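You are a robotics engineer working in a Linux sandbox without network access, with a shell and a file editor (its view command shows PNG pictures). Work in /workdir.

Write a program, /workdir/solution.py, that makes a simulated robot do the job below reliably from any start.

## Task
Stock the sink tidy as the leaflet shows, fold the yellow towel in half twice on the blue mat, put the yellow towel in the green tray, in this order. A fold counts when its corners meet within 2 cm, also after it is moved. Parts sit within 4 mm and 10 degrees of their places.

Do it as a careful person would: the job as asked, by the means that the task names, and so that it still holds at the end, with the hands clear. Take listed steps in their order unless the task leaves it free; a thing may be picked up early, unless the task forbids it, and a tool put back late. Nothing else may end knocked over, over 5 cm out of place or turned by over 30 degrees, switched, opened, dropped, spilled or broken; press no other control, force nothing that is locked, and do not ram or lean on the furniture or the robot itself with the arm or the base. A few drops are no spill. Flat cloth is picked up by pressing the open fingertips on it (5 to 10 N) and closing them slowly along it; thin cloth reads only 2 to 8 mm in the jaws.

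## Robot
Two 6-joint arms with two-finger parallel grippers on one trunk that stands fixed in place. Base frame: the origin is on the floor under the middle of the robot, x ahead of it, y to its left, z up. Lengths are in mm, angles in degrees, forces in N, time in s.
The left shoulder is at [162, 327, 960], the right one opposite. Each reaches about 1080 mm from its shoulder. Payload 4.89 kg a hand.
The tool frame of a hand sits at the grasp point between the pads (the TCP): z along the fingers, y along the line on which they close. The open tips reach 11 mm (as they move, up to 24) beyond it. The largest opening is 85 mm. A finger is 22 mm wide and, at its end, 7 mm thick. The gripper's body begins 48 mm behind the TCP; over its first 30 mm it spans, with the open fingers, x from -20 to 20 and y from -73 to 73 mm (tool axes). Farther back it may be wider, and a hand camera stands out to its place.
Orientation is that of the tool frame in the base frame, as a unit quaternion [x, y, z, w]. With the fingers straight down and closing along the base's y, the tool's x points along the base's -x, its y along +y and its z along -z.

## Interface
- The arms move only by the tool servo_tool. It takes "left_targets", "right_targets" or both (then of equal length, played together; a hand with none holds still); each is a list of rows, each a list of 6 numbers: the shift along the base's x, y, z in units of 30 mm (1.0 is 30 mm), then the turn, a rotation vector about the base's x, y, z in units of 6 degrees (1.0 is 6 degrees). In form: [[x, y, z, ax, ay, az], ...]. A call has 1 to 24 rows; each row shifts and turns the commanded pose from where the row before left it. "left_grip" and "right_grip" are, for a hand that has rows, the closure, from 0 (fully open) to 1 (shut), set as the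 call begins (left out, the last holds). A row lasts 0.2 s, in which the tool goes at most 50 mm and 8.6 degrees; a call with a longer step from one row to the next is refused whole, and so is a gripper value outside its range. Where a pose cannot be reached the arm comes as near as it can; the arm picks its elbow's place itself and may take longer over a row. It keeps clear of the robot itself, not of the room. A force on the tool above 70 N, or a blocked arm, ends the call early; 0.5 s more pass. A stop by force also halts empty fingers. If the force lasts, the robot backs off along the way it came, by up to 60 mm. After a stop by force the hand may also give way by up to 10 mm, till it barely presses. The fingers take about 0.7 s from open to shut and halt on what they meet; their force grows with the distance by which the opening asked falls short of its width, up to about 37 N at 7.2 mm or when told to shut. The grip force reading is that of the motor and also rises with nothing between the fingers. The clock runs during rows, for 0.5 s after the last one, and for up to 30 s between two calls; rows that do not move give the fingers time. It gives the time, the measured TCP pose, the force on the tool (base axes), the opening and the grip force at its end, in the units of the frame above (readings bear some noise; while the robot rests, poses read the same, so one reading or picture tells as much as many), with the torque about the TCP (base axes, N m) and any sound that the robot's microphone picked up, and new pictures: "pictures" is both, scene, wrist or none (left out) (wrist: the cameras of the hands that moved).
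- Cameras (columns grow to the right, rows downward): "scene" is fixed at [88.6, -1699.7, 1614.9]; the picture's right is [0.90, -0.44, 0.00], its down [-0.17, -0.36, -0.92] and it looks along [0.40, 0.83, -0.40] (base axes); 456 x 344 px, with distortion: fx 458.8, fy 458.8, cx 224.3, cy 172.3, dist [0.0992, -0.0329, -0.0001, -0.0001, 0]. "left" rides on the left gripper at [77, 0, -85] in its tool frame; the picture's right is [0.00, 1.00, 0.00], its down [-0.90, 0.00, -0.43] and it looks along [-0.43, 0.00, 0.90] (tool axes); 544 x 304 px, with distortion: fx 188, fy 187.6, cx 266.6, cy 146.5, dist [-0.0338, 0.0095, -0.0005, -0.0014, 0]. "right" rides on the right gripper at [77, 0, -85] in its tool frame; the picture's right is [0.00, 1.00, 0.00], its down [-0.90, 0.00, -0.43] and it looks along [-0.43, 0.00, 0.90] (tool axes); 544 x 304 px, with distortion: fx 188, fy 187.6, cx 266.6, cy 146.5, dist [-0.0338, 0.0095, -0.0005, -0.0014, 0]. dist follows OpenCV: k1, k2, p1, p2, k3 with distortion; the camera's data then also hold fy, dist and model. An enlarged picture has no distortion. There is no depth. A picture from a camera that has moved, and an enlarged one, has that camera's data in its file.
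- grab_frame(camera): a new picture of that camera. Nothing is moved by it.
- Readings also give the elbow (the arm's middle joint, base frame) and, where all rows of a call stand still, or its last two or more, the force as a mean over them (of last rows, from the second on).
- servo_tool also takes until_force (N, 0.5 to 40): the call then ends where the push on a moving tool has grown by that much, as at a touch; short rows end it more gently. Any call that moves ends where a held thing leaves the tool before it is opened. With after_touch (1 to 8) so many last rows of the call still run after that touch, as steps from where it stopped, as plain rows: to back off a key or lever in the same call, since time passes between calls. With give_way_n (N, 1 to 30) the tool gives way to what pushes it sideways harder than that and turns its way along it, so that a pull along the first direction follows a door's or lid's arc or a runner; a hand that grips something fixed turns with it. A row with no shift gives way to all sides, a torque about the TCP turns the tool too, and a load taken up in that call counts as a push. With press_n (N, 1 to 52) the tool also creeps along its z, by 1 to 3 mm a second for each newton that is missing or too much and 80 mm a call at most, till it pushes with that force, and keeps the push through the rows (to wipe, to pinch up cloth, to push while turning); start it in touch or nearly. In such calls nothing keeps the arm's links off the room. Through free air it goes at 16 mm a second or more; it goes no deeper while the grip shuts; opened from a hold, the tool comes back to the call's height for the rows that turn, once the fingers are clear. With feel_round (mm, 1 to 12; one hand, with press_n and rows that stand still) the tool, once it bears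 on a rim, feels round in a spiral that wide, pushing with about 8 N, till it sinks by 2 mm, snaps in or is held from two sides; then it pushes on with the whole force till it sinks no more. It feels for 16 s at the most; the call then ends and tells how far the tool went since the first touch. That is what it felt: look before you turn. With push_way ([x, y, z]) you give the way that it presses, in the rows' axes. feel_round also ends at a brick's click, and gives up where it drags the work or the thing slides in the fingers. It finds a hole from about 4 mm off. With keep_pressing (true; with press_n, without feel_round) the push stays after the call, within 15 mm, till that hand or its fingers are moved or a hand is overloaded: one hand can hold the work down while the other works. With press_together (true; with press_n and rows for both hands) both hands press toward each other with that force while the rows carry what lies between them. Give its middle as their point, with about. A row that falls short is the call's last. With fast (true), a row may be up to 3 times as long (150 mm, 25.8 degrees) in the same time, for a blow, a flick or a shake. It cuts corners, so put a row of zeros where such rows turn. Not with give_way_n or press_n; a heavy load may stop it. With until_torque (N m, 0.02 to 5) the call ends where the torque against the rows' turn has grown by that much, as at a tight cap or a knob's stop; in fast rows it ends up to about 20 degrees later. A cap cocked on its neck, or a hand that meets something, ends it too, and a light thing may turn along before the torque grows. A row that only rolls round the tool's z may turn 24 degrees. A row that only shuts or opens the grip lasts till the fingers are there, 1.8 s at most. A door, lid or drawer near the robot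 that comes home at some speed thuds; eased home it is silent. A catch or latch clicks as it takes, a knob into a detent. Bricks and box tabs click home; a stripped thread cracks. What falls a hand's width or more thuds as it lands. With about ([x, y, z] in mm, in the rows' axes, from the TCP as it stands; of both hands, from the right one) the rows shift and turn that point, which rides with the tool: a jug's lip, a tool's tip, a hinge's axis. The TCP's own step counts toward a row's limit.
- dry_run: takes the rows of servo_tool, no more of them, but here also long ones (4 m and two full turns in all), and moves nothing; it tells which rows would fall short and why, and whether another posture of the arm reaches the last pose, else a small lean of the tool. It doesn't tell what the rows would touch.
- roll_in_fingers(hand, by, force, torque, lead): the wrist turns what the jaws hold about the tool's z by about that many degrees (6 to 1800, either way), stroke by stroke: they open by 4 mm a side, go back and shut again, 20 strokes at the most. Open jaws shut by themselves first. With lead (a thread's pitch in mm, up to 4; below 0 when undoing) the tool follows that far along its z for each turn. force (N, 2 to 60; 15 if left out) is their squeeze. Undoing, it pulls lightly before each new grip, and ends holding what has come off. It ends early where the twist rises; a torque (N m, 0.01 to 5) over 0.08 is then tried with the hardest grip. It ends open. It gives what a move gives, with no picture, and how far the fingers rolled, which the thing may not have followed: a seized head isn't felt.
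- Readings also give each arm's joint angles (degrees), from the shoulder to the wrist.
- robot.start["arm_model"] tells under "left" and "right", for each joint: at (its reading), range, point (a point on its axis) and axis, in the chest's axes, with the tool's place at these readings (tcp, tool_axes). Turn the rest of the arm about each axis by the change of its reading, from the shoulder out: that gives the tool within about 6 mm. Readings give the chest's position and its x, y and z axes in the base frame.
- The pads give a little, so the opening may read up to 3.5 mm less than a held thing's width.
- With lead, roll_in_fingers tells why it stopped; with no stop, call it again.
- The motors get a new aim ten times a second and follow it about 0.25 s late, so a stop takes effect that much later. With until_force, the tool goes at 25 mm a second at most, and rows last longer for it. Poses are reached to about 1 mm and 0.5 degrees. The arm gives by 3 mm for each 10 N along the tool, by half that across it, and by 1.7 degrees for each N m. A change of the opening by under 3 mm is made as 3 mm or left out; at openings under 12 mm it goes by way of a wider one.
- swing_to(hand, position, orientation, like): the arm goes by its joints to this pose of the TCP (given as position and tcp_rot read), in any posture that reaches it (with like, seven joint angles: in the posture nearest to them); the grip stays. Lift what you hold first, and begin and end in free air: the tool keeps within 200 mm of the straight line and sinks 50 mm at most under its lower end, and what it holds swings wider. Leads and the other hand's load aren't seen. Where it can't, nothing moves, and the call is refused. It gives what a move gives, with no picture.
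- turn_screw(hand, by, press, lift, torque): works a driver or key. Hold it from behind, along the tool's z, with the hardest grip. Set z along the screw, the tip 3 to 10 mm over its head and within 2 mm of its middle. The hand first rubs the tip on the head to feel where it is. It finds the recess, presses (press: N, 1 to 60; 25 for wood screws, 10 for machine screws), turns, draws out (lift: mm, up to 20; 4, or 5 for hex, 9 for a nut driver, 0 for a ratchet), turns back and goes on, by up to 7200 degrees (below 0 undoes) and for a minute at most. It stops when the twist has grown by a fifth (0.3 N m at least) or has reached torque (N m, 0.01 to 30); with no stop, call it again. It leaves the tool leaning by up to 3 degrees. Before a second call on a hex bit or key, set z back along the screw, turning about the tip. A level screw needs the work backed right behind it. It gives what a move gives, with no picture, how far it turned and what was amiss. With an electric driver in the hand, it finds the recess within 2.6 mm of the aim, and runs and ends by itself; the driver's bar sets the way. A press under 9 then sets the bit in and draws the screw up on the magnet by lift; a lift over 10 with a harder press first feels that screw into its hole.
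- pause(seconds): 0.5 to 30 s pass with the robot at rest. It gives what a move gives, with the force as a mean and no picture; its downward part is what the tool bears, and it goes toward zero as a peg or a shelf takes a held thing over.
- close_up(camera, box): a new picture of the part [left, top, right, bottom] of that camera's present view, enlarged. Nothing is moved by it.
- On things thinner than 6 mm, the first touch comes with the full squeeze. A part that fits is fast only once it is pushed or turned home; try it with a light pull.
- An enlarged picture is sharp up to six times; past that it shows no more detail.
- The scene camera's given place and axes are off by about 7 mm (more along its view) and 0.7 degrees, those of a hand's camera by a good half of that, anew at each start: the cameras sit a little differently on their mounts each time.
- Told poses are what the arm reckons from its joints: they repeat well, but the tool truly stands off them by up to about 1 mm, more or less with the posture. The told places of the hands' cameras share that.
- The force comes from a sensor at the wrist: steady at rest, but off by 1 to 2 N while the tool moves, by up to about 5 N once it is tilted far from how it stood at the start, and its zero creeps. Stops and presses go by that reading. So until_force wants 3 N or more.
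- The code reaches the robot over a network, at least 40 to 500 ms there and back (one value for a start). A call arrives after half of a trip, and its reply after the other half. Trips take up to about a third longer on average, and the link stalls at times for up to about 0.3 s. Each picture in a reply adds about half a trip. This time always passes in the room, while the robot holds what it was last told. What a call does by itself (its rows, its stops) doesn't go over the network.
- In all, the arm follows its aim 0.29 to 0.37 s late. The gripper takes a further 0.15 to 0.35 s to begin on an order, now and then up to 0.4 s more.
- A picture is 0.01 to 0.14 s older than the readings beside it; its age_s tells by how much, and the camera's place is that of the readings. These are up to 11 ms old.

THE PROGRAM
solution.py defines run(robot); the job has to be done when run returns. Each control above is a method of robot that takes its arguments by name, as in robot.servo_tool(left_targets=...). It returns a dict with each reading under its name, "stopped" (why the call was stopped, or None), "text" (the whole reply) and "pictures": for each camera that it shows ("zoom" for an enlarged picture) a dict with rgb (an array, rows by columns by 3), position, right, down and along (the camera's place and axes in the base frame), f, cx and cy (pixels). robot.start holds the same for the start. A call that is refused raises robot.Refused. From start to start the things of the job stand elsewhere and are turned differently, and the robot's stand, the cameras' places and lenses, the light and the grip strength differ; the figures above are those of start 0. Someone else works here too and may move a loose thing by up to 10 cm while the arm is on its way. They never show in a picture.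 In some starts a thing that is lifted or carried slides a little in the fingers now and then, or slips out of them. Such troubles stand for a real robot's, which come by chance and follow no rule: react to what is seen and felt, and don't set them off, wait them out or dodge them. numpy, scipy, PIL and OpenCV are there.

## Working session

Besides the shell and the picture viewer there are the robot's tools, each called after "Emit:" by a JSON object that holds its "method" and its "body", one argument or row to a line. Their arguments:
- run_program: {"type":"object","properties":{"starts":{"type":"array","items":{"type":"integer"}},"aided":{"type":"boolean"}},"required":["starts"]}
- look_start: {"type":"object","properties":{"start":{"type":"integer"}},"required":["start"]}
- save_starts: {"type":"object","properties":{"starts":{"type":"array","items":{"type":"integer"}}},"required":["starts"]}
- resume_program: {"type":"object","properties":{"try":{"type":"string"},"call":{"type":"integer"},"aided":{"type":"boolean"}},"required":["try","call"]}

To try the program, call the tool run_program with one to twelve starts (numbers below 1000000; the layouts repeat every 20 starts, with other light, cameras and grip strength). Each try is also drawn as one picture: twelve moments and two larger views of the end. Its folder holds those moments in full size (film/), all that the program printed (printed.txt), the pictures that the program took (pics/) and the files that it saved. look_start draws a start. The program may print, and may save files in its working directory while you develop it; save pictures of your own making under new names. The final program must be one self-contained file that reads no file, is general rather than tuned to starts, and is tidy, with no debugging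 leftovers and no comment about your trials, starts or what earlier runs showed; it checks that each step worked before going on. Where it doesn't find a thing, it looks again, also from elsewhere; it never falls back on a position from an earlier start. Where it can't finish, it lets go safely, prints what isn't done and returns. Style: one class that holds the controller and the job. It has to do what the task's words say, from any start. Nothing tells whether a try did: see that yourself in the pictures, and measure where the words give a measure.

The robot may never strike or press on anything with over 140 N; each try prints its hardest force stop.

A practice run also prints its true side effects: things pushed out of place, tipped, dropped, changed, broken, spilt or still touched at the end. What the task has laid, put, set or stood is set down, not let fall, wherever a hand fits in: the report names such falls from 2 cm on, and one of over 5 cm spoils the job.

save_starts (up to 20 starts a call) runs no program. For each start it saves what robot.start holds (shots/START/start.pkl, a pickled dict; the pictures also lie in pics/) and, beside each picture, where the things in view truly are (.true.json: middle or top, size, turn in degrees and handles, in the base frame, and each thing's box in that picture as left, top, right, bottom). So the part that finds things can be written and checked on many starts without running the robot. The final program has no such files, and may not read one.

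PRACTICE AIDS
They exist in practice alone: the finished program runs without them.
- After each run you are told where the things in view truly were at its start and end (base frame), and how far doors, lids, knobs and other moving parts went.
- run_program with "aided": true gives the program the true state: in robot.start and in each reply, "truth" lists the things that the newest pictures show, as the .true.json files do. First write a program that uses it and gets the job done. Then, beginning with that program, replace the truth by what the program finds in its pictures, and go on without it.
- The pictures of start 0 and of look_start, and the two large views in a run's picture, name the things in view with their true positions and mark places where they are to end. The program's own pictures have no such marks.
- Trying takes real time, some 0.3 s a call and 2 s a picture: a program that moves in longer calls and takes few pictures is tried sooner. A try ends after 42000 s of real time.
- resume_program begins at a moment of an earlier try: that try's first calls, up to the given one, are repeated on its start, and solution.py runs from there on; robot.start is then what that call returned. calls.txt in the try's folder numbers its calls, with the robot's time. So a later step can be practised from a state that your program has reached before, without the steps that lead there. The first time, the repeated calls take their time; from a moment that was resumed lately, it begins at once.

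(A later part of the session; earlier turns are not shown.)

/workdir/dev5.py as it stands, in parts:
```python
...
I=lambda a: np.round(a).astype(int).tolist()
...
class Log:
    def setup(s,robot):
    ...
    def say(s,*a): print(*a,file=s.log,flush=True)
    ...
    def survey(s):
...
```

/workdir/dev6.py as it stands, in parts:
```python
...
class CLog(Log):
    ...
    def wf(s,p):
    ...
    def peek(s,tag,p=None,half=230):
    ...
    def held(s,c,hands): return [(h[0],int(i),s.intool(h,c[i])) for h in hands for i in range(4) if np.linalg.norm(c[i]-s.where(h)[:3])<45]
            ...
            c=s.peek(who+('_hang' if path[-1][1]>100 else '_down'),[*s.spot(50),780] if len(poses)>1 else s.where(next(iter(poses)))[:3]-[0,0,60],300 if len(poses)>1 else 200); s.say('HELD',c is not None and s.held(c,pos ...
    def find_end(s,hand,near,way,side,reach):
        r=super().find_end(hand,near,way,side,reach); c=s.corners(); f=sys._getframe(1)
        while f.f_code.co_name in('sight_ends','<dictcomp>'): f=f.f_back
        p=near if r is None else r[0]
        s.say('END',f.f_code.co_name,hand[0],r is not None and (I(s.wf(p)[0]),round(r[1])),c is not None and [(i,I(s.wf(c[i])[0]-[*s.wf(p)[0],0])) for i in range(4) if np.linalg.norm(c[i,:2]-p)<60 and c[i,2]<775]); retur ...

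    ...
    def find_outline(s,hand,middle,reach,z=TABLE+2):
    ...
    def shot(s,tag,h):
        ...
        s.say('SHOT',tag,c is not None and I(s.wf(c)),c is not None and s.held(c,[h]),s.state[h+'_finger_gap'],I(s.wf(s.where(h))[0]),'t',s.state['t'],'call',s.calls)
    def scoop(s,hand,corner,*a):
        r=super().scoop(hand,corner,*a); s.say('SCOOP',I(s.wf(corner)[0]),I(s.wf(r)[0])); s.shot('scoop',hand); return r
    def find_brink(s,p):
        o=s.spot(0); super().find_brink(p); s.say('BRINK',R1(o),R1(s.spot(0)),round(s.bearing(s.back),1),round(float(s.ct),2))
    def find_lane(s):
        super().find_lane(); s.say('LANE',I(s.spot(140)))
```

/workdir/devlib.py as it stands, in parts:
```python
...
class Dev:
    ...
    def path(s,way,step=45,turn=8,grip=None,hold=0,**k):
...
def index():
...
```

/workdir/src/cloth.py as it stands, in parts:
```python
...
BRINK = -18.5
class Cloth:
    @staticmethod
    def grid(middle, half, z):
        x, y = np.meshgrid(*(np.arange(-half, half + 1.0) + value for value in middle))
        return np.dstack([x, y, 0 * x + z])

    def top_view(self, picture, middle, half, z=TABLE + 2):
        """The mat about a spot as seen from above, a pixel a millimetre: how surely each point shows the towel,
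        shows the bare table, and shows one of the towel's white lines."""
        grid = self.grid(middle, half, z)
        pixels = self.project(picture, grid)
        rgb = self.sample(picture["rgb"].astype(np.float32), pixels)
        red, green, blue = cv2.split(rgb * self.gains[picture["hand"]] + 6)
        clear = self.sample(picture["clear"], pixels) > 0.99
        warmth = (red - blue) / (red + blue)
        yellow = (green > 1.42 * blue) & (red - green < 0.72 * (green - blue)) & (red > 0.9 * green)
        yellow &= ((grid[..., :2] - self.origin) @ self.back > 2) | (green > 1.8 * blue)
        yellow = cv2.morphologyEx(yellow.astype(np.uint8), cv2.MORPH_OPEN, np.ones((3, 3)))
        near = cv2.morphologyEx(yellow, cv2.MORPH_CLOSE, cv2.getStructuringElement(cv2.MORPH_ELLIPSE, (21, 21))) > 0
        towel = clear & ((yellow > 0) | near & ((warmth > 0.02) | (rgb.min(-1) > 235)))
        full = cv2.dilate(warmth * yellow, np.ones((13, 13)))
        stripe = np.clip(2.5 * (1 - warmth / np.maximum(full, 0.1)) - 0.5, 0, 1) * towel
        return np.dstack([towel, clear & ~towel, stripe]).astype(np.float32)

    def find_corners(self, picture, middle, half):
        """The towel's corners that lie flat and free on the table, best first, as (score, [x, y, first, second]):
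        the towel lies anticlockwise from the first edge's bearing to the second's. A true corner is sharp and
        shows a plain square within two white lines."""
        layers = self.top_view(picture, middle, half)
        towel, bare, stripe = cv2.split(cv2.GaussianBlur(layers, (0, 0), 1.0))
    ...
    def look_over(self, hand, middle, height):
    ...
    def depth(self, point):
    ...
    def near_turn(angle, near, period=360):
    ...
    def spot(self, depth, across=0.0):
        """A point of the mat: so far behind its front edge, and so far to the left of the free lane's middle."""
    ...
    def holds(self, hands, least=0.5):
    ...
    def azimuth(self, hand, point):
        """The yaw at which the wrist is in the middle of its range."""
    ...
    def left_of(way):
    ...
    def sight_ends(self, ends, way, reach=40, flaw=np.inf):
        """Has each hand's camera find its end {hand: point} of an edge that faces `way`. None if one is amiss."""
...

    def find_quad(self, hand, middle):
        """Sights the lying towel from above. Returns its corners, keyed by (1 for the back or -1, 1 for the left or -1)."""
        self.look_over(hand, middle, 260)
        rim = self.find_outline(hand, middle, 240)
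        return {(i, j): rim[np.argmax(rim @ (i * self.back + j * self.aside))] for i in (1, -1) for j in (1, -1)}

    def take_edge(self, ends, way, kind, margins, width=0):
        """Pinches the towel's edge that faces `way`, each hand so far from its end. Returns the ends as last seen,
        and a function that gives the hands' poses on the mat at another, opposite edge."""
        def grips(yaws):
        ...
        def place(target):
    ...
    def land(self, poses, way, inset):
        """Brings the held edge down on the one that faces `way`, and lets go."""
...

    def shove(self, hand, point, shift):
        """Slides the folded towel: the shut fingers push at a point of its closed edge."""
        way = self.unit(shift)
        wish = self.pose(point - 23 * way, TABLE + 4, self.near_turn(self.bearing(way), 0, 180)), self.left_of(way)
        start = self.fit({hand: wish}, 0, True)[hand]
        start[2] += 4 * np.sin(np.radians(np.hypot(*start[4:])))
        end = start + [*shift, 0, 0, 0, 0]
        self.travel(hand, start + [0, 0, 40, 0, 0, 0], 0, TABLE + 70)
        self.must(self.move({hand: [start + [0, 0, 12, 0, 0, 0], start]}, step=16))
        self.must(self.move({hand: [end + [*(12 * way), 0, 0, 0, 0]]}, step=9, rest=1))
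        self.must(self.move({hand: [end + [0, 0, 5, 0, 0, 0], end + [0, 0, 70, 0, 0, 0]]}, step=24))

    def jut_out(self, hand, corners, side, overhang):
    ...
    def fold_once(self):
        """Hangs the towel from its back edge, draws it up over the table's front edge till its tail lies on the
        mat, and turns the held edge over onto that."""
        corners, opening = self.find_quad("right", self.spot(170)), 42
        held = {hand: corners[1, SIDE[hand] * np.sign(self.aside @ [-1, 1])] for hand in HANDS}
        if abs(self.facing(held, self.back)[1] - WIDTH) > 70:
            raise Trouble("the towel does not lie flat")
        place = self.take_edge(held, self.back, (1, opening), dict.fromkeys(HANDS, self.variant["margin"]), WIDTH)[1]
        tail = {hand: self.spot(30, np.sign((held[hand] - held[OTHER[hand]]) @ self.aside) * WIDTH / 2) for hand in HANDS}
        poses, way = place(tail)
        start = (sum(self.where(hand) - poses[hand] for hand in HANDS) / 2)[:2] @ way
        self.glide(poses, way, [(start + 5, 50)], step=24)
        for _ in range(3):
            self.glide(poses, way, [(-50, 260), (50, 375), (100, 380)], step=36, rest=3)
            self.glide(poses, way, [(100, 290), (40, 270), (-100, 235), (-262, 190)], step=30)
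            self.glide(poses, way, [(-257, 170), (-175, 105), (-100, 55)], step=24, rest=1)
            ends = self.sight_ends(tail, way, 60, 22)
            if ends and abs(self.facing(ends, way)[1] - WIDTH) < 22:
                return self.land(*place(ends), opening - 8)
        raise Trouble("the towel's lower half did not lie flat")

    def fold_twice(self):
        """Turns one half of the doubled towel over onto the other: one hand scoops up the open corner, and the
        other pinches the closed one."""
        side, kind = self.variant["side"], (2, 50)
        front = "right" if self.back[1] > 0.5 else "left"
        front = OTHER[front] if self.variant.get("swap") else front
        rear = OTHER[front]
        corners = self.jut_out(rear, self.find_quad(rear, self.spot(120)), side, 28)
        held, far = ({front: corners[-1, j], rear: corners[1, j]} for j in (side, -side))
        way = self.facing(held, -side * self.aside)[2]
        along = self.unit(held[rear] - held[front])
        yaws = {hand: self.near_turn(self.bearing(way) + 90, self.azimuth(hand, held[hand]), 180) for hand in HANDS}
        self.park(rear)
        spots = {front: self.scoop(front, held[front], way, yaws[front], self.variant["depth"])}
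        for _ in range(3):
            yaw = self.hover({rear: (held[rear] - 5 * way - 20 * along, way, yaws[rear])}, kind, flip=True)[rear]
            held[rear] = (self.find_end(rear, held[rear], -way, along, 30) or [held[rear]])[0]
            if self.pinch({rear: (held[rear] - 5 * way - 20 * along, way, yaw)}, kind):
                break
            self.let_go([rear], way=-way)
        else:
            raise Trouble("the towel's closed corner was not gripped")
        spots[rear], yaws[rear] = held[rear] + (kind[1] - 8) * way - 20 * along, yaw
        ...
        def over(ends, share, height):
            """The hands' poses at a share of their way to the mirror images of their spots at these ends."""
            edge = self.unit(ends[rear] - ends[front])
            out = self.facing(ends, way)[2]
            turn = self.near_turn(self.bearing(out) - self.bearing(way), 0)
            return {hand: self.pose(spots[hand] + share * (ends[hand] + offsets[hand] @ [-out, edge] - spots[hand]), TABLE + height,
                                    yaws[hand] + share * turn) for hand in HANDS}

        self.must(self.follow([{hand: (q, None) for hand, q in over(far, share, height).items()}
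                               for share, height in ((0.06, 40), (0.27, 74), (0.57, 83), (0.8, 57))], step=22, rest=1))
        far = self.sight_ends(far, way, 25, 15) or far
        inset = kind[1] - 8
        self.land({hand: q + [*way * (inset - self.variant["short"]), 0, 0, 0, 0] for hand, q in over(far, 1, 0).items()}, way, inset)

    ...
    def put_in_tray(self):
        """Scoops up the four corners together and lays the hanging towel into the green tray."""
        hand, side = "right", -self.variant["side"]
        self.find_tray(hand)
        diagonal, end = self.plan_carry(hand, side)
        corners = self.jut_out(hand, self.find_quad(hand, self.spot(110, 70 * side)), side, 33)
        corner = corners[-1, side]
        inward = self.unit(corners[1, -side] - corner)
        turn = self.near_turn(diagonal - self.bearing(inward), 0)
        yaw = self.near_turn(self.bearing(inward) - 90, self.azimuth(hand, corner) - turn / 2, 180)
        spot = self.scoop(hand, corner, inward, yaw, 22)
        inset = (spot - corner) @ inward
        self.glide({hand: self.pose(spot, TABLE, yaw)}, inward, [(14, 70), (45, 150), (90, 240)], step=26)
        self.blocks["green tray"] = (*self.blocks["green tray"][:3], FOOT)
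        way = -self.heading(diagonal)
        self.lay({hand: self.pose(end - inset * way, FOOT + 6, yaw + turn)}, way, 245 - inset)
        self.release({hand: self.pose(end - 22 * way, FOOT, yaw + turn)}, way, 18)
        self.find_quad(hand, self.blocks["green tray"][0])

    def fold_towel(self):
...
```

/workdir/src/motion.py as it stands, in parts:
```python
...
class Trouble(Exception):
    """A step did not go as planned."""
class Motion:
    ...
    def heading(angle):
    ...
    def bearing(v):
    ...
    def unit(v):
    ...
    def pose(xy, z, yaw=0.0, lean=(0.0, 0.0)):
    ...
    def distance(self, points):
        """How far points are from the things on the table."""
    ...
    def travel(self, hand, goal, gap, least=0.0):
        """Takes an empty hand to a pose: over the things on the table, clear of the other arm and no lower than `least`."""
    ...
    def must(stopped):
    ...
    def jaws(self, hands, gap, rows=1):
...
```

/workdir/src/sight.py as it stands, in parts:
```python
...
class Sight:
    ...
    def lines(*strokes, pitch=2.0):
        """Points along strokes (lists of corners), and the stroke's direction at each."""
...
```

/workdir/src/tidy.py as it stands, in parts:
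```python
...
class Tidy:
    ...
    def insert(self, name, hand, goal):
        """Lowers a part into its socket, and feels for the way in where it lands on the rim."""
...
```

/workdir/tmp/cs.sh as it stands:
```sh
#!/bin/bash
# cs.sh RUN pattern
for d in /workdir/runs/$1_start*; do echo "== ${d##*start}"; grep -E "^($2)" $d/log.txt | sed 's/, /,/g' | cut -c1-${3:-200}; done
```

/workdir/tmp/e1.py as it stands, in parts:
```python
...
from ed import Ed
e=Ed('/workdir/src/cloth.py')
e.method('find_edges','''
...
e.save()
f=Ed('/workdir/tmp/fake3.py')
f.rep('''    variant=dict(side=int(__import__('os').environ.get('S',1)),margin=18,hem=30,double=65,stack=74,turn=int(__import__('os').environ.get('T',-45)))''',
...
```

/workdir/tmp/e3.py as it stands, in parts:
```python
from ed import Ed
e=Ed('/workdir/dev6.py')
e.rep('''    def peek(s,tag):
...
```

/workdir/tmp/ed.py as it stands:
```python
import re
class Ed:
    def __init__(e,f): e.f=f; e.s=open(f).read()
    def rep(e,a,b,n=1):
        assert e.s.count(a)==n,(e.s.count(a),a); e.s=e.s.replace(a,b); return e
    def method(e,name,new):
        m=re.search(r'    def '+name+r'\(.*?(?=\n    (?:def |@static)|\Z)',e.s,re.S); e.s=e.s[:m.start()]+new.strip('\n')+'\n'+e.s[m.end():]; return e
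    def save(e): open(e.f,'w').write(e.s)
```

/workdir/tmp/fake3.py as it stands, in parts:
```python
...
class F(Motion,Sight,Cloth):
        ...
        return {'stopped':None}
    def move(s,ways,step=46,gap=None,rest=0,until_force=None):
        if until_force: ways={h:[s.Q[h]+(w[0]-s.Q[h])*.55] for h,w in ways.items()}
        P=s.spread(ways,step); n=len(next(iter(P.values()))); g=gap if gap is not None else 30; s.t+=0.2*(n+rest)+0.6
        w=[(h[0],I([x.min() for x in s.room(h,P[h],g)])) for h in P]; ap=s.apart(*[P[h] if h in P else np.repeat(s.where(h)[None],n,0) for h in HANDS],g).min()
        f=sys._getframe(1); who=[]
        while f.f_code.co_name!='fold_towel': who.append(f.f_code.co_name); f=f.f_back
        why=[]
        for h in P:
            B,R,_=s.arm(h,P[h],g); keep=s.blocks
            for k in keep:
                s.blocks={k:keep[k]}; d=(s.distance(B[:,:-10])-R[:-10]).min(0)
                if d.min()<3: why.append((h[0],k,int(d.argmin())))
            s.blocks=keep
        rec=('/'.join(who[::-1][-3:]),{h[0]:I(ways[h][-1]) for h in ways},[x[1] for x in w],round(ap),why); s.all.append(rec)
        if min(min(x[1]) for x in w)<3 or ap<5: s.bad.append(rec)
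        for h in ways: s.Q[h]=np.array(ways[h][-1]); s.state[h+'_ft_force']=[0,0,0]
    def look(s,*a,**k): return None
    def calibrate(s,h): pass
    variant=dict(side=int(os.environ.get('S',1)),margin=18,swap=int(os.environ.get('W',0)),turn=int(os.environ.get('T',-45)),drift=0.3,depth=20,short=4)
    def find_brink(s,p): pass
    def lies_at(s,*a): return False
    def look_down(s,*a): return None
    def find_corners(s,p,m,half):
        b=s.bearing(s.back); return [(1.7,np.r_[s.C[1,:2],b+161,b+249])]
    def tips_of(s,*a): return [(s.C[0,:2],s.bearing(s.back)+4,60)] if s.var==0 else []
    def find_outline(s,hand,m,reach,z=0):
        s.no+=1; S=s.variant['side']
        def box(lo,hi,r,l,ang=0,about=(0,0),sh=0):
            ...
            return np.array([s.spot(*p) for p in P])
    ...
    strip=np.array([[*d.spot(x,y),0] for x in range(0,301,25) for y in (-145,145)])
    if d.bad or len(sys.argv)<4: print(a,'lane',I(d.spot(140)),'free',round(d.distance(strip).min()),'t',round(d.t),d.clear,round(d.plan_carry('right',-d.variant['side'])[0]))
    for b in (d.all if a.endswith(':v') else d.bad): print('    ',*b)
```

View /workdir/tmp/m.png

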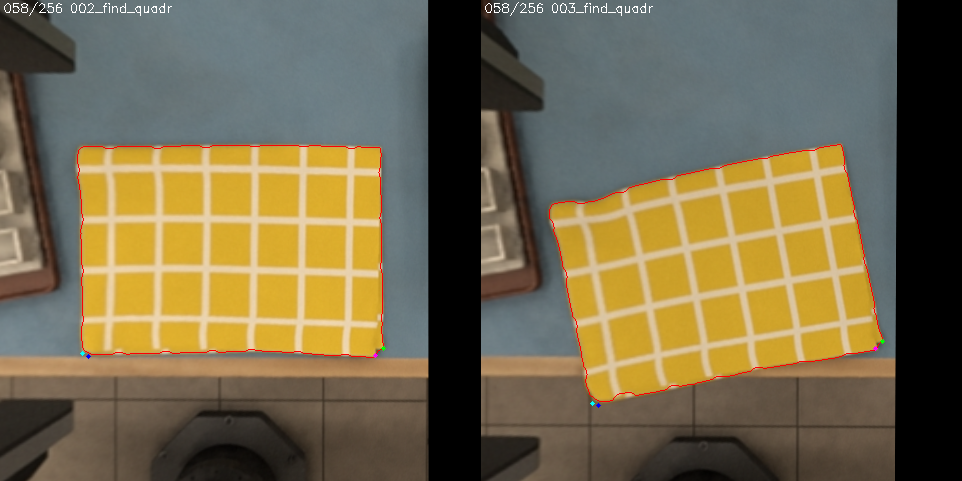

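```bash
cd /workdir; cat > tmp/e2.py <<'E'
import sys; sys.path.insert(0,'/workdir/tmp')
from ed import Ed
e=Ed('/workdir/src/cloth.py')
e.method('find_end','''
    @staticmethod
    def square_corner(rim, way, side):
        """Where those edges of an outline meet that face `way` and `side`, and how far it strays from a square
        corner there."""
        axes = np.array([way, side])
        rim = rim @ axes.T
        tip = rim[np.argmax(rim.sum(1))]
        runs = [rim[(np.abs(tip[1 - k] - rim[:, 1 - k] - 33) < 19) & (rim[:, k] > tip[k] - 28), k] for k in (0, 1)]
        if min(map(len, runs)) < 12:
            return np.linalg.solve(axes, tip), np.inf
        corner = np.array([np.median(run) for run in runs])
        return np.linalg.solve(axes, corner), max(np.linalg.norm(corner - tip), *(np.ptp(np.percentile(run, [10, 90])) for run in runs))

    def find_end(self, hand, near, way, side, reach):
        """The towel's corner within reach of a spot, as square_corner gives it, or None."""
        rim = self.find_outline(hand, near, reach + 60)
        rim = rim[np.abs((rim - near) @ np.c_[way, side]).max(1) < reach + 55]
        corner, flaw = self.square_corner(rim, way, side) if len(rim) else (near, np.inf)
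        return (corner, flaw) if flaw < np.inf and np.linalg.norm(corner - near) < reach + 5 else None
''')
e.method('find_quad','''
    def find_quad(self, hand, middle):
        """Sights the lying towel from above. Returns its outline and its corners, keyed by (1 for the back or -1,
        1 for the left or -1)."""
        self.look_over(hand, middle, 260)
        rim = self.find_outline(hand, middle, 240)
        back = self.heading(self.near_turn(cv2.minAreaRect(rim.astype(np.float32))[2], self.bearing(self.back), 90))
        return rim, {(i, j): self.square_corner(rim, i * back, j * self.left_of(back))[0] for i in (1, -1) for j in (1, -1)}
''')
e.method('jut_out','''
    def jut_out(self, hand, middle, side, overhang):
        """Slides the folded towel by its back edge till its front corner on that side juts out so far over the
        table's edge. Returns its corners."""
        for _ in range(5):
            rim, corners = self.find_quad(hand, middle)
            lack = self.depth(corners[-1, side]) - BRINK + overhang
            if lack < 6:
                return corners
            edge = corners[1, -side] - corners[1, side]
            point = rim[np.argmin(np.linalg.norm(rim - corners[1, side] - 0.13 * edge - 5 * self.unit(edge), axis=1))]
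            self.shove(hand, point, (1.1 * lack + 6) * (self.variant["drift"] * side * self.aside - self.back))
            middle = sum(corners.values()) / 4 - lack / 2 * self.back
        raise Trouble("the towel could not be slid to the table's edge")
''')
e.rep('self.find_quad("right", self.spot(170)), 42','self.find_quad("right", self.spot(170))[1], 42')
e.rep('self.jut_out(rear, self.find_quad(rear, self.spot(120)), side, 28)','self.jut_out(rear, self.spot(120), side, 28)')
e.rep('self.jut_out(hand, self.find_quad(hand, self.spot(110, 70 * side)), side, 33)','self.jut_out(hand, self.spot(110, 70 * side), side, 33)')
e.save()
d=Ed('/workdir/dev6.py')
d.rep('''    def find_lane(s):''','''    def find_quad(s,*a):
        r=super().find_quad(*a); s.say('QUAD',{k:I(s.wf(p)[0]) for k,p in r[1].items()}); return r
    def find_lane(s):''').save()
E
python3 tmp/e2.py; rm -f tmp/idx/*
```

```text
(no output)
```

Emit:
{"method": "resume_program", "body": {
  "try": "046_start256",
  "call": 66,
  "aided": true
}}

```text
start 256: the program ran to its end; ended at 255 s after 94 calls; force stops 0; side effects: none; picture: runs/059_start256/film.png
truly, at the start (base frame, mm): white sink tidy middle [842.0, 25.0, 762.0], turned -79.0 degrees; small dish soap bottle middle [950.0, 138.0, 808.0], turned -79.0 degrees; wooden palm brush middle [873.0, 124.0, 775.0], turned 101.0 degrees; black sink stopper middle [801.0, 110.0, 760.0], turned 101.0 degrees; blue scouring block middle [740.0, 99.0, 765.0], turned -79.0 degrees; pink soap bar middle [686.0, 89.0, 764.0], turned -79.0 degrees; yellow towel middle [837.0, -277.0, 760.0], its own corners [[784.0, -205.0, 743.0], [948.0, -194.0, 742.0], [913.0, -283.0, 767.0], [742.0, -361.0, 741.0]], 25% lying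 open; linen tray top [815.0, -530.0, 744.0], turned -87.0 degrees
truly, at the end (base frame, mm): white sink tidy middle [842.0, 25.0, 762.0], turned -79.0 degrees; small dish soap bottle middle [950.0, 138.0, 808.0], turned -79.0 degrees; wooden palm brush middle [873.0, 124.0, 775.0], turned 101.0 degrees; black sink stopper middle [801.0, 110.0, 760.0], turned 101.0 degrees; blue scouring block middle [740.0, 99.0, 765.0], turned -79.0 degrees; pink soap bar middle [686.0, 89.0, 764.0], turned -79.0 degrees; yellow towel middle [698.0, -294.0, 745.0], its own corners [[589.0, -346.0, 746.0], [625.0, -386.0, 742.0], [618.0, -380.0, 744.0], [600.0, -368.0, 747.0]], 28% lying open; blue mat top [860.0, -265.0, 740.0], turned -90.0 degrees; linen tray top [815.0, -530.0, 744.0], turned -87.0 degrees; green tray middle [815.0, -530.0, 754.0], turned -87.0 degrees; small brown tray middle [832.0, 74.0, 746.0], turned -79.0 degrees; pizza box leaflet middle [1219.0, -470.0, 873.0], turned -90.0 degrees; sink tidy leaflet middle [1141.0, -25.0, 873.0], turned -93.0 degrees
truly, parts that move: brown pizza box left lid wing turns from 90 (shut) to 0 (open) degrees: 0 at the start, 0 to 0 on the way, 0 at the end; brown pizza box lid turns from 90 (shut) to 0 (open) degrees: 0 at the start, 0 to 0 on the way, 0 at the end; brown pizza box lid flap turns from 90 (shut) to 0 (open) degrees: 0 at the start, 0 to 0 on the way, 0 at the end
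landed [[6, -112, 39], [24, -164, 2], [17, -158, 8], [13, -109, 50]] 179.8 49
FAIL Trouble("the towel could not be slid to the table's edge")
```

```bash
cd /workdir; tmp/cs.sh 059 'SHEET|QUAD|SCOOP|SHOT|PINCH|END|ZOOM|FAIL|PEEK|HELD|TRAY|   !' 230; ls runs/059*
```

```text
== 256
SHEET find_quad [[4,152,0],[13,-143,3],[6,-135,7],[7,158,0]] 0.53 d12,d03 11 7 spread 301 t 113.9 call 7
QUAD {(1,1): [213,162],(1,-1): [215,-139],(-1,1): [6,157],(-1,-1): [6,-143]}
SHEET find_quad [[-41,126,-3],[20,-159,4],[12,-152,9],[-39,132,-4]] 0.51 d12,d03 12 6 spread 297 t 127.3 call 14
QUAD {(1,1): [156,171],(1,-1): [218,-120],(-1,1): [-39,132],(-1,-1): [13,-160]}
SHEET find_quad [[-43,125,-3],[20,-159,4],[13,-153,9],[-41,131,-4]] 0.51 d12,d03 10 6 spread 296 t 139.5 call 21
QUAD {(1,1): [153,173],(1,-1): [218,-119],(-1,1): [-41,131],(-1,-1): [13,-160]}
SCOOP [-41,131] [-30,93]
SHOT scoop [[-34,112,32],[20,-159,4],[13,-153,9],[-28,122,40]] [('l',0,[-1,1,-26]),('l',3,[-9,0,-37])] 2.5 [-30,91,17] t 153.1 call 27
END fold_twice r ([153,171],5) []
PINCH (2,50) {'r': ([142,126,1],[12,2,-7],7.2)} t 173.4 call 41
END fold_twice l ([17,-159],31) [(1,[3,0,4]),(2,[-4,6,8])]
END fold_twice r ([218,-118],8) []
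SHOT landed [[6,-112,39],[24,-164,2],[17,-158,8],[13,-109,50]] [('l',0,[-1,0,-26]),('l',2,[0,-41,13]),('l',3,[-10,-1,-36])] 2.5 [8,-117,13] t 179.8 call 46
SHOT landed [[6,-112,39],[24,-164,2],[17,-158,8],[13,-109,50]] [] 6.5 [189,-78,12] t 179.8 call 47
ZOOM landed [[6,-112,39],[24,-164,2],[17,-158,8],[13,-109,50]] 0.26 t 179.8 call 49
SHOT released [[16,-152,7],[24,-164,0],[16,-158,3],[30,-169,8]] [] 28.4 [17,-164,89] t 184.1 call 52
SHOT released [[16,-152,7],[24,-164,0],[16,-158,3],[30,-169,8]] [] 28.4 [200,-125,89] t 184.1 call 53
TRAY [([3,-3],-0.5,[274,211]),([2,-2],-0.5,[272,208])]
SHEET find_quad [[16,-152,7],[24,-164,0],[16,-158,3],[30,-169,8]] 0.27 d12,d03 10 22 spread 22 t 195.8 call 59
QUAD {(1,1): [189,31],(1,-1): [221,-116],(-1,1): [-18,-17],(-1,-1): [19,-170]}
SHEET find_quad [[-29,-119,5],[7,-159,1],[0,-153,3],[-18,-141,6]] 0.28 d12,d03 9 25 spread 54 t 209.2 call 66
QUAD {(1,1): [183,24],(1,-1): [204,-125],(-1,1): [-34,0],(-1,-1): [-23,-160]}
SHEET find_quad [[-29,-119,5],[7,-159,1],[0,-153,3],[-18,-141,6]] 0.28 d12,d03 9 25 spread 54 t 221.6 call 73
QUAD {(1,1): [183,24],(1,-1): [203,-125],(-1,1): [-34,0],(-1,-1): [-23,-160]}
SHEET find_quad [[-29,-119,5],[7,-159,1],[0,-153,3],[-18,-141,6]] 0.28 d12,d03 9 25 spread 54 t 234.1 call 80
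QUAD {(1,1): [182,25],(1,-1): [204,-124],(-1,1): [-34,-2],(-1,-1): [-21,-161]}
SHEET find_quad [[-29,-119,5],[7,-159,1],[0,-153,3],[-18,-141,6]] 0.28 d12,d03 9 25 spread 54 t 246.5 call 87
QUAD {(1,1): [183,23],(1,-1): [203,-126],(-1,1): [-33,0],(-1,-1): [-23,-160]}
FAIL Traceback (most recent call last):
PEEK fail [[-29,-119,5],[7,-159,1],[0,-153,3],[-18,-141,6]] 0.28
001_runr.pkl
002_find_quadr.pkl
003_find_quadr.pkl
004_find_quadr.pkl
005_scoop.png
006_fold_twicer.pkl
007_fold_twicel.pkl
008_fold_twicer.pkl
009_landed.png
010_landed.png
011_landed.png
012_released.png
013_released.png
014_find_trayr.pkl
015_find_quadr.pkl
016_find_quadr.pkl
017_find_quadr.pkl
018_find_quadr.pkl
019_find_quadr.pkl
020_fail.png
calls.txt
film
film.png
log.txt
pics
printed.txt
solution.py
```

```bash
cd /workdir; python3 tmp/pk.py 3 240 '059*/005*' '059*/009*' '059*/01[0-3]*'; cp tmp/m.png tmp/m1.png; python3 tmp/tv.py 2 170 90,-70 '059*/01[56]*.pkl'; grep -E "mv shove" runs/059*/log.txt | cut -c1-120 | sed -n 7,15p; ls -la --time-style=full-iso runs/059*/ | awk '{print $7,$9}' | head -30
```

```text
  mv shove 200.5 {'r': [858, -318, 744, 6, 0, 0]} [('r', [59, 117])] ap 457 err [0.3] gap [28.4, 0.0] 
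  mv shove 203.6 {'r': [763, -327, 744, 6, 0, 0]} [('r', [59, 124])] ap 456 err [0.5] gap [28.4, 0.0] 
  mv shove 205.0 {'r': [775, -326, 814, 6, 0, 0]} [('r', [59, 197])] ap 455 err [0.4] gap [28.4, 0.0] 
  mv shove 213.9 {'r': [843, -325, 744, 6, 0, 0]} [('r', [59, 134])] ap 457 err [0.9] gap [28.4, 0.0] 
  mv shove 216.0 {'r': [793, -330, 744, 6, 0, 0]} [('r', [59, 140])] ap 457 err [0.9] gap [28.4, 0.0] 
  mv shove 217.5 {'r': [805, -329, 814, 6, 0, 0]} [('r', [59, 167])] ap 456 err [0.4] gap [28.4, 0.0] 
  mv shove 226.3 {'r': [843, -326, 744, 6, 0, 0]} [('r', [59, 134])] ap 457 err [0.4] gap [28.4, 0.0] 
  mv shove 228.4 {'r': [794, -331, 744, 6, 0, 0]} [('r', [59, 139])] ap 457 err [1.2] gap [28.4, 0.0] 
  mv shove 229.9 {'r': [806, -330, 814, 6, 0, 0]} [('r', [59, 167])] ap 456 err [0.7] gap [28.4, 0.0] 
 
10:42:43.998603237 .
10:20:05.482664246 ..
10:20:22.894559266 001_runr.pkl
10:20:48.567406930 002_find_quadr.pkl
10:22:03.778408488 003_find_quadr.pkl
10:23:01.194475725 004_find_quadr.pkl
10:24:17.658652921 005_scoop.png
10:25:18.409957326 006_fold_twicer.pkl
10:32:34.267128000 007_fold_twicel.pkl
10:32:37.174584861 008_fold_twicer.pkl
10:33:25.850628303 009_landed.png
10:33:30.078628113 010_landed.png
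10:33:36.534627823 011_landed.png
10:34:30.086625418 012_released.png
10:34:31.214625367 013_released.png
10:35:01.185277124 014_find_trayr.pkl
10:35:16.365026573 015_find_quadr.pkl
10:37:00.651596947 016_find_quadr.pkl
10:38:25.508802745 017_find_quadr.pkl
10:39:48.678469293 018_find_quadr.pkl
10:41:09.360986999 019_find_quadr.pkl
10:42:10.282604751 020_fail.png
00:00:00.000000000 calls.txt
10:42:43.986603238 film
00:00:00.000000000 film.png
10:42:10.282604751 log.txt
10:42:10.272991218 pics
10:42:08.350604838 printed.txt
10:20:05.492260774 solution.py
```

View /workdir/tmp/m1.png

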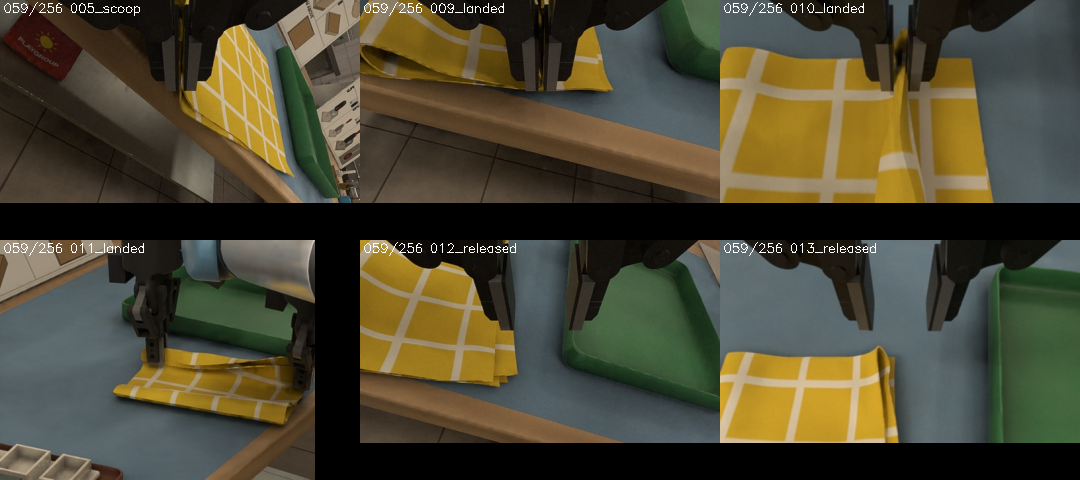

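View /workdir/tmp/m.png

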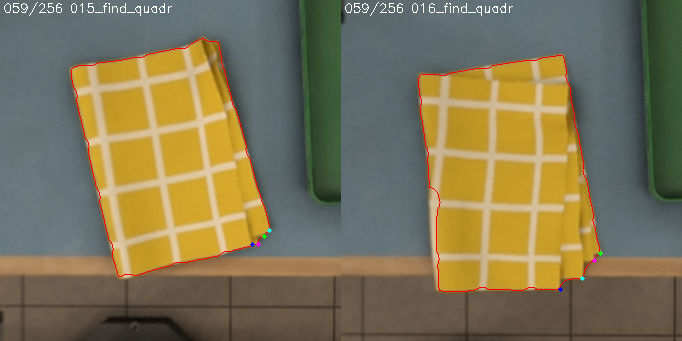

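```bash
cd /workdir; cat > tmp/e3.py <<'E'
import sys; sys.path.insert(0,'/workdir/tmp')
from ed import Ed
e=Ed('/workdir/src/cloth.py')
e.method('shove','''
    def shove(self, hand, point, shift):
        """Slides the folded towel: the shut fingers glide on the mat and push at a point of its closed edge."""
        way = self.unit(shift)
        start = self.fit({hand: (self.pose(point - 17 * way, TABLE + 2, self.bearing(way) + 90), self.left_of(way))}, 0, True)[hand]
        start[2] += 11 * np.sin(np.radians(np.hypot(*start[4:])))
        end = start + [*shift, 0, 0, 0, 0]
        self.travel(hand, start + [0, 0, 40, 0, 0, 0], 0, TABLE + 70)
        self.must(self.move({hand: [start + [0, 0, 12, 0, 0, 0], start]}, step=16))
        self.must(self.move({hand: [start, start, end + [*(10 * way), 0, 0, 0, 0]]}, step=8, rest=1, press_n=4, push_way=[0, 0, -1]))
        self.must(self.move({hand: [end + [0, 0, 5, 0, 0, 0], end + [0, 0, 70, 0, 0, 0]]}, step=24))
''')
e.method('jut_out','''
    def jut_out(self, hand, middle, side, overhang):
        """Slides the folded towel by its back edge till its front corner on that side juts out so far over the
        table's edge, and towards the side where it has more room. Returns its corners."""
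        for _ in range(5):
            rim, corners = self.find_quad(hand, middle)
            lack = self.depth(corners[-1, side]) - BRINK + overhang
            if lack < 7:
                return corners
            room = {j: self.distance(np.c_[np.linspace(corners[-1, j], corners[1, j], 9), np.zeros(9)]).min() for j in (1, -1)}
            drift = np.clip((min(room[side], 60) - min(room[-side], 40) - 20) / 100, -0.35, 0.1)
            edge = self.unit(corners[1, -side] - corners[1, side])
            point = rim[np.argmin(np.linalg.norm(rim - corners[1, side] - 44 * edge, axis=1))]
            self.shove(hand, point, (1.05 * lack + 5) * (drift * side * self.aside - self.back))
            middle = sum(corners.values()) / 4 - lack / 2 * self.back
        raise Trouble("the towel could not be slid to the table's edge")
''')
e.rep('self.spot(120), side, 28)','self.spot(120), side, 36)').rep('70 * side), side, 33)','70 * side), side, 36)')
e.rep('''        far = self.sight_ends(far, way, 25, 15) or far
''','')
e.rep('''                return self.land(*place(ends), opening - 8)''','''                return self.land(*place({hand: end - self.variant["nest"] * self.aside for hand, end in ends.items()}), opening - 8)''')
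e.rep('''        yaws = {hand: self.near_turn(self.bearing(way) + 90, self.azimuth(hand, held[hand]), 180) for hand in HANDS}
''','''        yaws = {hand: self.near_turn(self.bearing(way) + 90, self.azimuth(hand, held[hand]), 180) for hand in HANDS}
        yaws[front] = self.near_turn(self.bearing(along), yaws[front]) if self.variant.get("cam") else yaws[front]
''')
e.save()
f=Ed('/workdir/tmp/fake3.py')
f.rep('drift=0.3,','nest=6,cam=1,').rep('rest=0,until_force=None)','rest=0,until_force=None,**k)')
f.rep('''    def find_outline(s,hand,m,reach,z=0):''','''    def shove(s,hand,point,shift):
        super().shove(hand,point,shift); c,n=s.heading(s.ang); s.P=(s.P-point)@np.array([[c,n],[-n,c]])+point+shift*0.85
        s.P+=s.back*(-54-((s.P-s.origin)@s.back).min())
    def find_outline(s,hand,m,reach,z=0):
        s.no+=1; S=s.variant['side']
        box=lambda lo,hi,r,l: np.array([s.spot(*p) for p in ((lo,r),(lo,l),(hi,l),(hi,r))])
        if s.no in(1,7): s.P=box(0,200,0,140)
        if s.no==2: s.P=box(0,215+25*s.back[0],-145,145)
        if s.no==3: s.P=box(20,225,-147,147); s.ang=15*S
        if s.no==5:
            P=s.P; a,b=(P[0]+P[1])/2,(P[2]+P[3])/2; s.P=np.array([P[0],a,b,P[3]] if S>0 else [a,P[1],P[2],b]); s.ang=-15*S
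        r=s.lines(s.P[[0,1,2,3,0]],pitch=1)[0]
        if s.no in(3,4,6): s.clear=getattr(s,'clear',[])+[round(s.distance(np.c_[r,np.full(len(r),742)]).min())]
        return r
    def unused(s,hand,m,reach,z=0):''')
f.rep("if min(min(x[1]) for x in w)<3 or ap<5:","if (min(min(x[1]) for x in w)<3 and not(who[0]=='scoop' and not why and w[0][1][1]>3)) or ap<5:")
f.save()
E
python3 tmp/e3.py; python3 tmp/fake3.py $(seq 0 19) 2>&1 | cut -c1-200
```

```text
3 lane [665, -90] free 33 t 204 [31, 53, 115] 144
     take_first/hover/travel {'l': [657, 87, 823, 70, 4, 7]} [[-1, 202]] 34 [('l', 3, 0)]
     fold_twice/scoop/travel {'r': [600, -278, 808, -255, 50, 13]} [[26, -216]] 331 []
     fold_twice/scoop {'r': [633, -262, 730, -255, 50, 13]} [[-13, -226]] 460 []
     fold_twice/scoop {'r': [633, -262, 758, -255, 50, 13]} [[-13, -226]] 459 []
     fold_twice/follow {'l': [748, -51, 797, -75, 0, 0], 'r': [754, -230, 797, -255, 0, 0]} [[52, 87], [15, -254]] 91 []
     land/glide/follow {'l': [785, -41, 753, -75, 0, 0], 'r': [791, -220, 753, -255, 0, 0]} [[68, 66], [68, -255]] 91 []
     land/release/follow {'l': [831, -29, 830, -75, 0, 0], 'r': [837, -207, 830, -255, 0, 0]} [[49, 23], [68, -257]] 91 []
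     look_over/park/travel {'l': [430, 470, 1090, 0, 0, 0]} [[-2, 17]] 91 [('l', 3, 0)]
     look_over/view/travel {'r': [892, -25, 1020, 0, 18, 8]} [[128, -257]] 408 []
6 lane [670, -90] free 33 t 205 [29, -14, 50] 124
     take_first/hover/travel {'l': [657, 87, 823, 70, 4, 7]} [[-1, 202]] 34 [('l', 3, 0)]
     fold_twice/scoop/travel {'r': [606, -278, 808, -255, 50, 13]} [[26, -216]] 331 []
     fold_twice/scoop {'r': [638, -262, 730, -255, 50, 13]} [[-13, -226]] 460 []
     fold_twice/scoop {'r': [638, -262, 758, -255, 50, 13]} [[-13, -226]] 459 []
     fold_twice/follow {'l': [753, -51, 797, -75, 0, 0], 'r': [759, -229, 797, -255, 0, 0]} [[55, 82], [15, -254]] 91 []
     land/glide/follow {'l': [790, -41, 753, -75, 0, 0], 'r': [796, -220, 753, -255, 0, 0]} [[42, 62], [44, -255]] 91 []
     land/release/follow {'l': [836, -29, 830, -75, 0, 0], 'r': [842, -207, 830, -255, 0, 0]} [[6, 19], [10, -257]] 91 []
     look_over/park/travel {'l': [430, 470, 1090, 0, 0, 0]} [[-2, 12]] 91 [('l', 3, 0)]
     look_over/view/travel {'r': [880, -69, 1020, 0, 11, 5]} [[71, -257]] 417 []
15 lane [760, -4] free 7 t 206 [3, -5, 40] 192
     land/release/follow {'l': [653, -203, 830, 15, 0, 0], 'r': [821, -158, 830, 15, -11, -4]} [[68, 55], [-8, 50]] 26 [('r', 'green tray', 4)]
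18 lane [660, -90] free 31 t 205 [28, 45, 81] 114
     take_first/hover/travel {'l': [657, 87, 823, 70, 4, 7]} [[-1, 202]] 34 [('l', 3, 0)]
     fold_twice/scoop/travel {'r': [597, -278, 808, -255, 50, 13]} [[26, -215]] 331 []
     fold_twice/scoop {'r': [630, -262, 730, -255, 50, 13]} [[-13, -226]] 461 []
     fold_twice/scoop {'r': [630, -262, 758, -255, 50, 13]} [[-13, -226]] 459 []
     fold_twice/follow {'l': [745, -51, 797, -75, 0, 0], 'r': [751, -230, 797, -255, 0, 0]} [[54, 90], [15, -254]] 91 []
     land/glide/follow {'l': [781, -41, 753, -75, 0, 0], 'r': [787, -220, 753, -255, 0, 0]} [[68, 69], [68, -255]] 91 []
     land/release/follow {'l': [828, -29, 830, -75, 0, 0], 'r': [833, -207, 830, -255, 0, 0]} [[51, 26], [68, -257]] 91 []
     look_over/park/travel {'l': [430, 470, 1090, 0, 0, 0]} [[-2, 20]] 91 [('l', 3, 0)]
     look_over/view/travel {'r': [895, -41, 1020, 0, 18, 8]} [[107, -257]] 411 []
```

```bash
cd /workdir; python3 - <<'E'
import sys; sys.path.insert(0,'/workdir/tmp')
from ed import Ed
e=Ed('/workdir/src/cloth.py')
e.rep('''        yaws[front] = self.near_turn(self.bearing(along), yaws[front]) if self.variant.get("cam") else yaws[front]
''','')
e.rep("drift = np.clip((min(room[side], 60) - min(room[-side], 40) - 20) / 100, -0.35, 0.1)","drift = np.clip((min(room[side], 46) - min(room[-side], 40)) / 100 - 0.04, -0.25, 0.15)").save()
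f=Ed('/workdir/tmp/fake3.py')
f.rep("s.P=(s.P-point)@np.array([[c,n],[-n,c]])+point+shift*0.85","s.P=(s.P-point)@np.array([[c,n],[-n,c]])+point+shift*0.85+s.aside*s.ang*0.8").rep("if d.bad or len(sys.argv)<4:","if 1:").save()
E
python3 tmp/fake3.py $(seq 0 19) 2>&1 | cut -c1-200
```

```text
0 lane [760, -125] free 32 t 201 [29, 33, 87] 58
1 lane [760, -114] free 33 t 201 [32, 32, 93] 52
2 lane [760, -109] free 34 t 201 [46, 22, 70] 30
3 lane [665, -90] free 33 t 201 [31, 30, 124] 144
     take_first/hover/travel {'l': [657, 87, 823, 70, 4, 7]} [[-1, 202]] 34 [('l', 3, 0)]
     fold_twice/scoop {'r': [610, -262, 730, -75, 50, 13]} [[-13, 315]] 461 [('r', 'tidy', 14)]
     fold_twice/scoop {'r': [610, -262, 758, -75, 50, 13]} [[-13, 315]] 460 [('r', 'tidy', 14)]
     look_over/park/travel {'l': [430, 470, 1090, 0, 0, 0]} [[-2, 36]] 33 [('l', 3, 0)]
4 lane [760, -170] free 31 t 201 [29, 31, 97] 36
5 lane [760, -209] free 31 t 202 [28, 18, 50] 12
6 lane [670, -90] free 33 t 193 [29, 5, 54] 124
     take_first/hover/travel {'l': [657, 87, 823, 70, 4, 7]} [[-1, 202]] 34 [('l', 3, 0)]
     look_over/park/travel {'l': [430, 470, 1090, 0, 0, 0]} [[-2, 32]] 33 [('l', 3, 0)]
7 lane [760, -119] free 31 t 214 [33, 35, 106] 238
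8 lane [760, -124] free 33 t 208 [31, 30, 165] 60
9 lane [760, -80] free 52 t 201 [50, 46, 163] 38
10 lane [760, -164] free 32 t 201 [30, 35, 151] 32
11 lane [760, -120] free 17 t 201 [14, -5, 38] 22
12 lane [760, -80] free 31 t 206 [29, 36, 50] 200
13 lane [760, -105] free 26 t 208 [24, 8, 47] 16
14 lane [760, -80] free 70 t 201 [75, 72, 89] 42
15 lane [760, -4] free 7 t 205 [3, 12, 43] 192
16 lane [760, -229] free 34 t 202 [31, 24, 65] 40
17 lane [760, -80] free 35 t 200 [32, 40, 60] 42
18 lane [660, -90] free 31 t 194 [28, 33, 81] 114
     take_first/hover/travel {'l': [657, 87, 823, 70, 4, 7]} [[-1, 202]] 34 [('l', 3, 0)]
     look_over/park/travel {'l': [430, 470, 1090, 0, 0, 0]} [[-2, 39]] 33 [('l', 3, 0)]
19 lane [760, -80] free 67 t 201 [74, 74, 90] 44
```

```bash
cd /workdir; python3 - <<'E'
import sys; sys.path.insert(0,'/workdir/tmp')
from ed import Ed
e=Ed('/workdir/src/cloth.py')
e.method('scoop','''
    def scoop_pose(self, corner, inward, yaw):
        """The pose at which the lower of the open fingers lies under a corner that juts out over the table's edge."""
        (cos, sin), oblique = self.heading(52), abs(inward @ self.aside)
        point = corner + self.variant["depth"] * inward
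        point += self.back * min(14 * oblique ** 4, BRINK - 5 - 11 * oblique - self.depth(point))
        return self.pose(point + inward * (28 * cos + 5.6 * sin), TABLE - 1 + 28 * sin - 5.6 * cos, yaw, 52 * inward)

    def scoop(self, hand, goal):
        """Takes all layers of a jutting corner by their faces: the lower finger comes up under it, and the jaws
        shut. Returns the spot of the lying cloth that the fingertips hold."""
        inward = self.unit(goal[4:])
        away = -36 * inward - 8 * self.back
        self.travel(hand, goal + [*away, 50, 0, 0, 0], 56, TABLE + 70)
        self.must(self.move({hand: [goal + [*away, -10, 0, 0, 0], goal + [*away, -28, 0, 0, 0], goal + [0, 0, -28, 0, 0, 0]]}, step=14))
        self.must(self.move({hand: [goal]}, step=10, rest=1))
        self.jaws([hand], 0, rows=3)
        if not self.holds([hand], 1.0):
            raise Trouble("the towel's corner was not gripped")
        return goal[:2] - 2 * inward
''')
e.rep('''        spots = {front: self.scoop(front, held[front], way, yaws[front], self.variant["depth"])}
''','''        for skew in side * np.array([0, 10, 20, 30]):
            goal = self.scoop_pose(held[front], self.heading(self.bearing(way) + skew), yaws[front] + skew)
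            balls, radii, _ = self.arm(front, goal - [*(36 * way), 28, 0, 0, 0], 56)
            if (self.distance(balls) - radii).min() > 5:
                break
        spots, yaws[front] = {front: self.scoop(front, goal)}, goal[3]
''')
e.rep("yaws[hand] + share * turn) for hand in HANDS}","yaws[hand] + share * (turn - 2 * skew * (hand == front))) for hand in HANDS}")
e.rep("spot = self.scoop(hand, corner, inward, yaw, 22)","spot = self.scoop(hand, self.scoop_pose(corner, inward, yaw))")
e.save()
d=Ed('/workdir/dev6.py')
d.rep('''    def scoop(s,hand,corner,*a):
        r=super().scoop(hand,corner,*a); s.say('SCOOP',I(s.wf(corner)[0]),I(s.wf(r)[0])); s.shot('scoop',hand); return r''','''    def scoop(s,hand,goal):
        try: return super().scoop(hand,goal)
        finally: s.shot('scoop',hand)''').save()
E
python3 tmp/fake3.py 3 6 18 0 2>&1 | cut -c1-200
cat > solution.py <<'E'
import sys; sys.path.insert(0,'/workdir')
from dev6 import *
class Job(CLog,Motion,Sight,Tidy,Cloth): pass
def run(robot):
    j=Job(); j.setup(robot); k=index()
    j.variant=dict(turn=-45,margin=18,side=1,nest=6,depth=20,short=4); print(j.variant)
    try:
        j.survey(); b=j.blocks['brown tray']; j.blocks['things']=(b[0],b[1],(300,150),812)
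        j.fold_towel()
    except Exception as e:
        j.say('FAIL',repr(e)[:80],traceback.format_exc()[-900:]); print('FAIL',repr(e)[:90]); j.peek('fail')
E
rm -f tmp/idx/*; nproc; free -g | head -2
```

```text
3 lane [665, -90] free 33 t 201 [31, 30, 124] 144
     take_first/hover/travel {'l': [657, 87, 823, 70, 4, 7]} [[-1, 202]] 34 [('l', 3, 0)]
     look_over/park/travel {'l': [430, 470, 1090, 0, 0, 0]} [[-2, 36]] 34 [('l', 3, 0)]
6 lane [670, -90] free 33 t 193 [29, 5, 54] 124
     take_first/hover/travel {'l': [657, 87, 823, 70, 4, 7]} [[-1, 202]] 34 [('l', 3, 0)]
     look_over/park/travel {'l': [430, 470, 1090, 0, 0, 0]} [[-2, 32]] 32 [('l', 3, 0)]
18 lane [660, -90] free 31 t 194 [28, 33, 81] 114
     take_first/hover/travel {'l': [657, 87, 823, 70, 4, 7]} [[-1, 202]] 34 [('l', 3, 0)]
     look_over/park/travel {'l': [430, 470, 1090, 0, 0, 0]} [[-2, 39]] 32 [('l', 3, 0)]
0 lane [760, -125] free 32 t 201 [29, 33, 87] 58
2
               total        used        free      shared  buff/cache   available
Mem:               3           0           3           0           0           3
```

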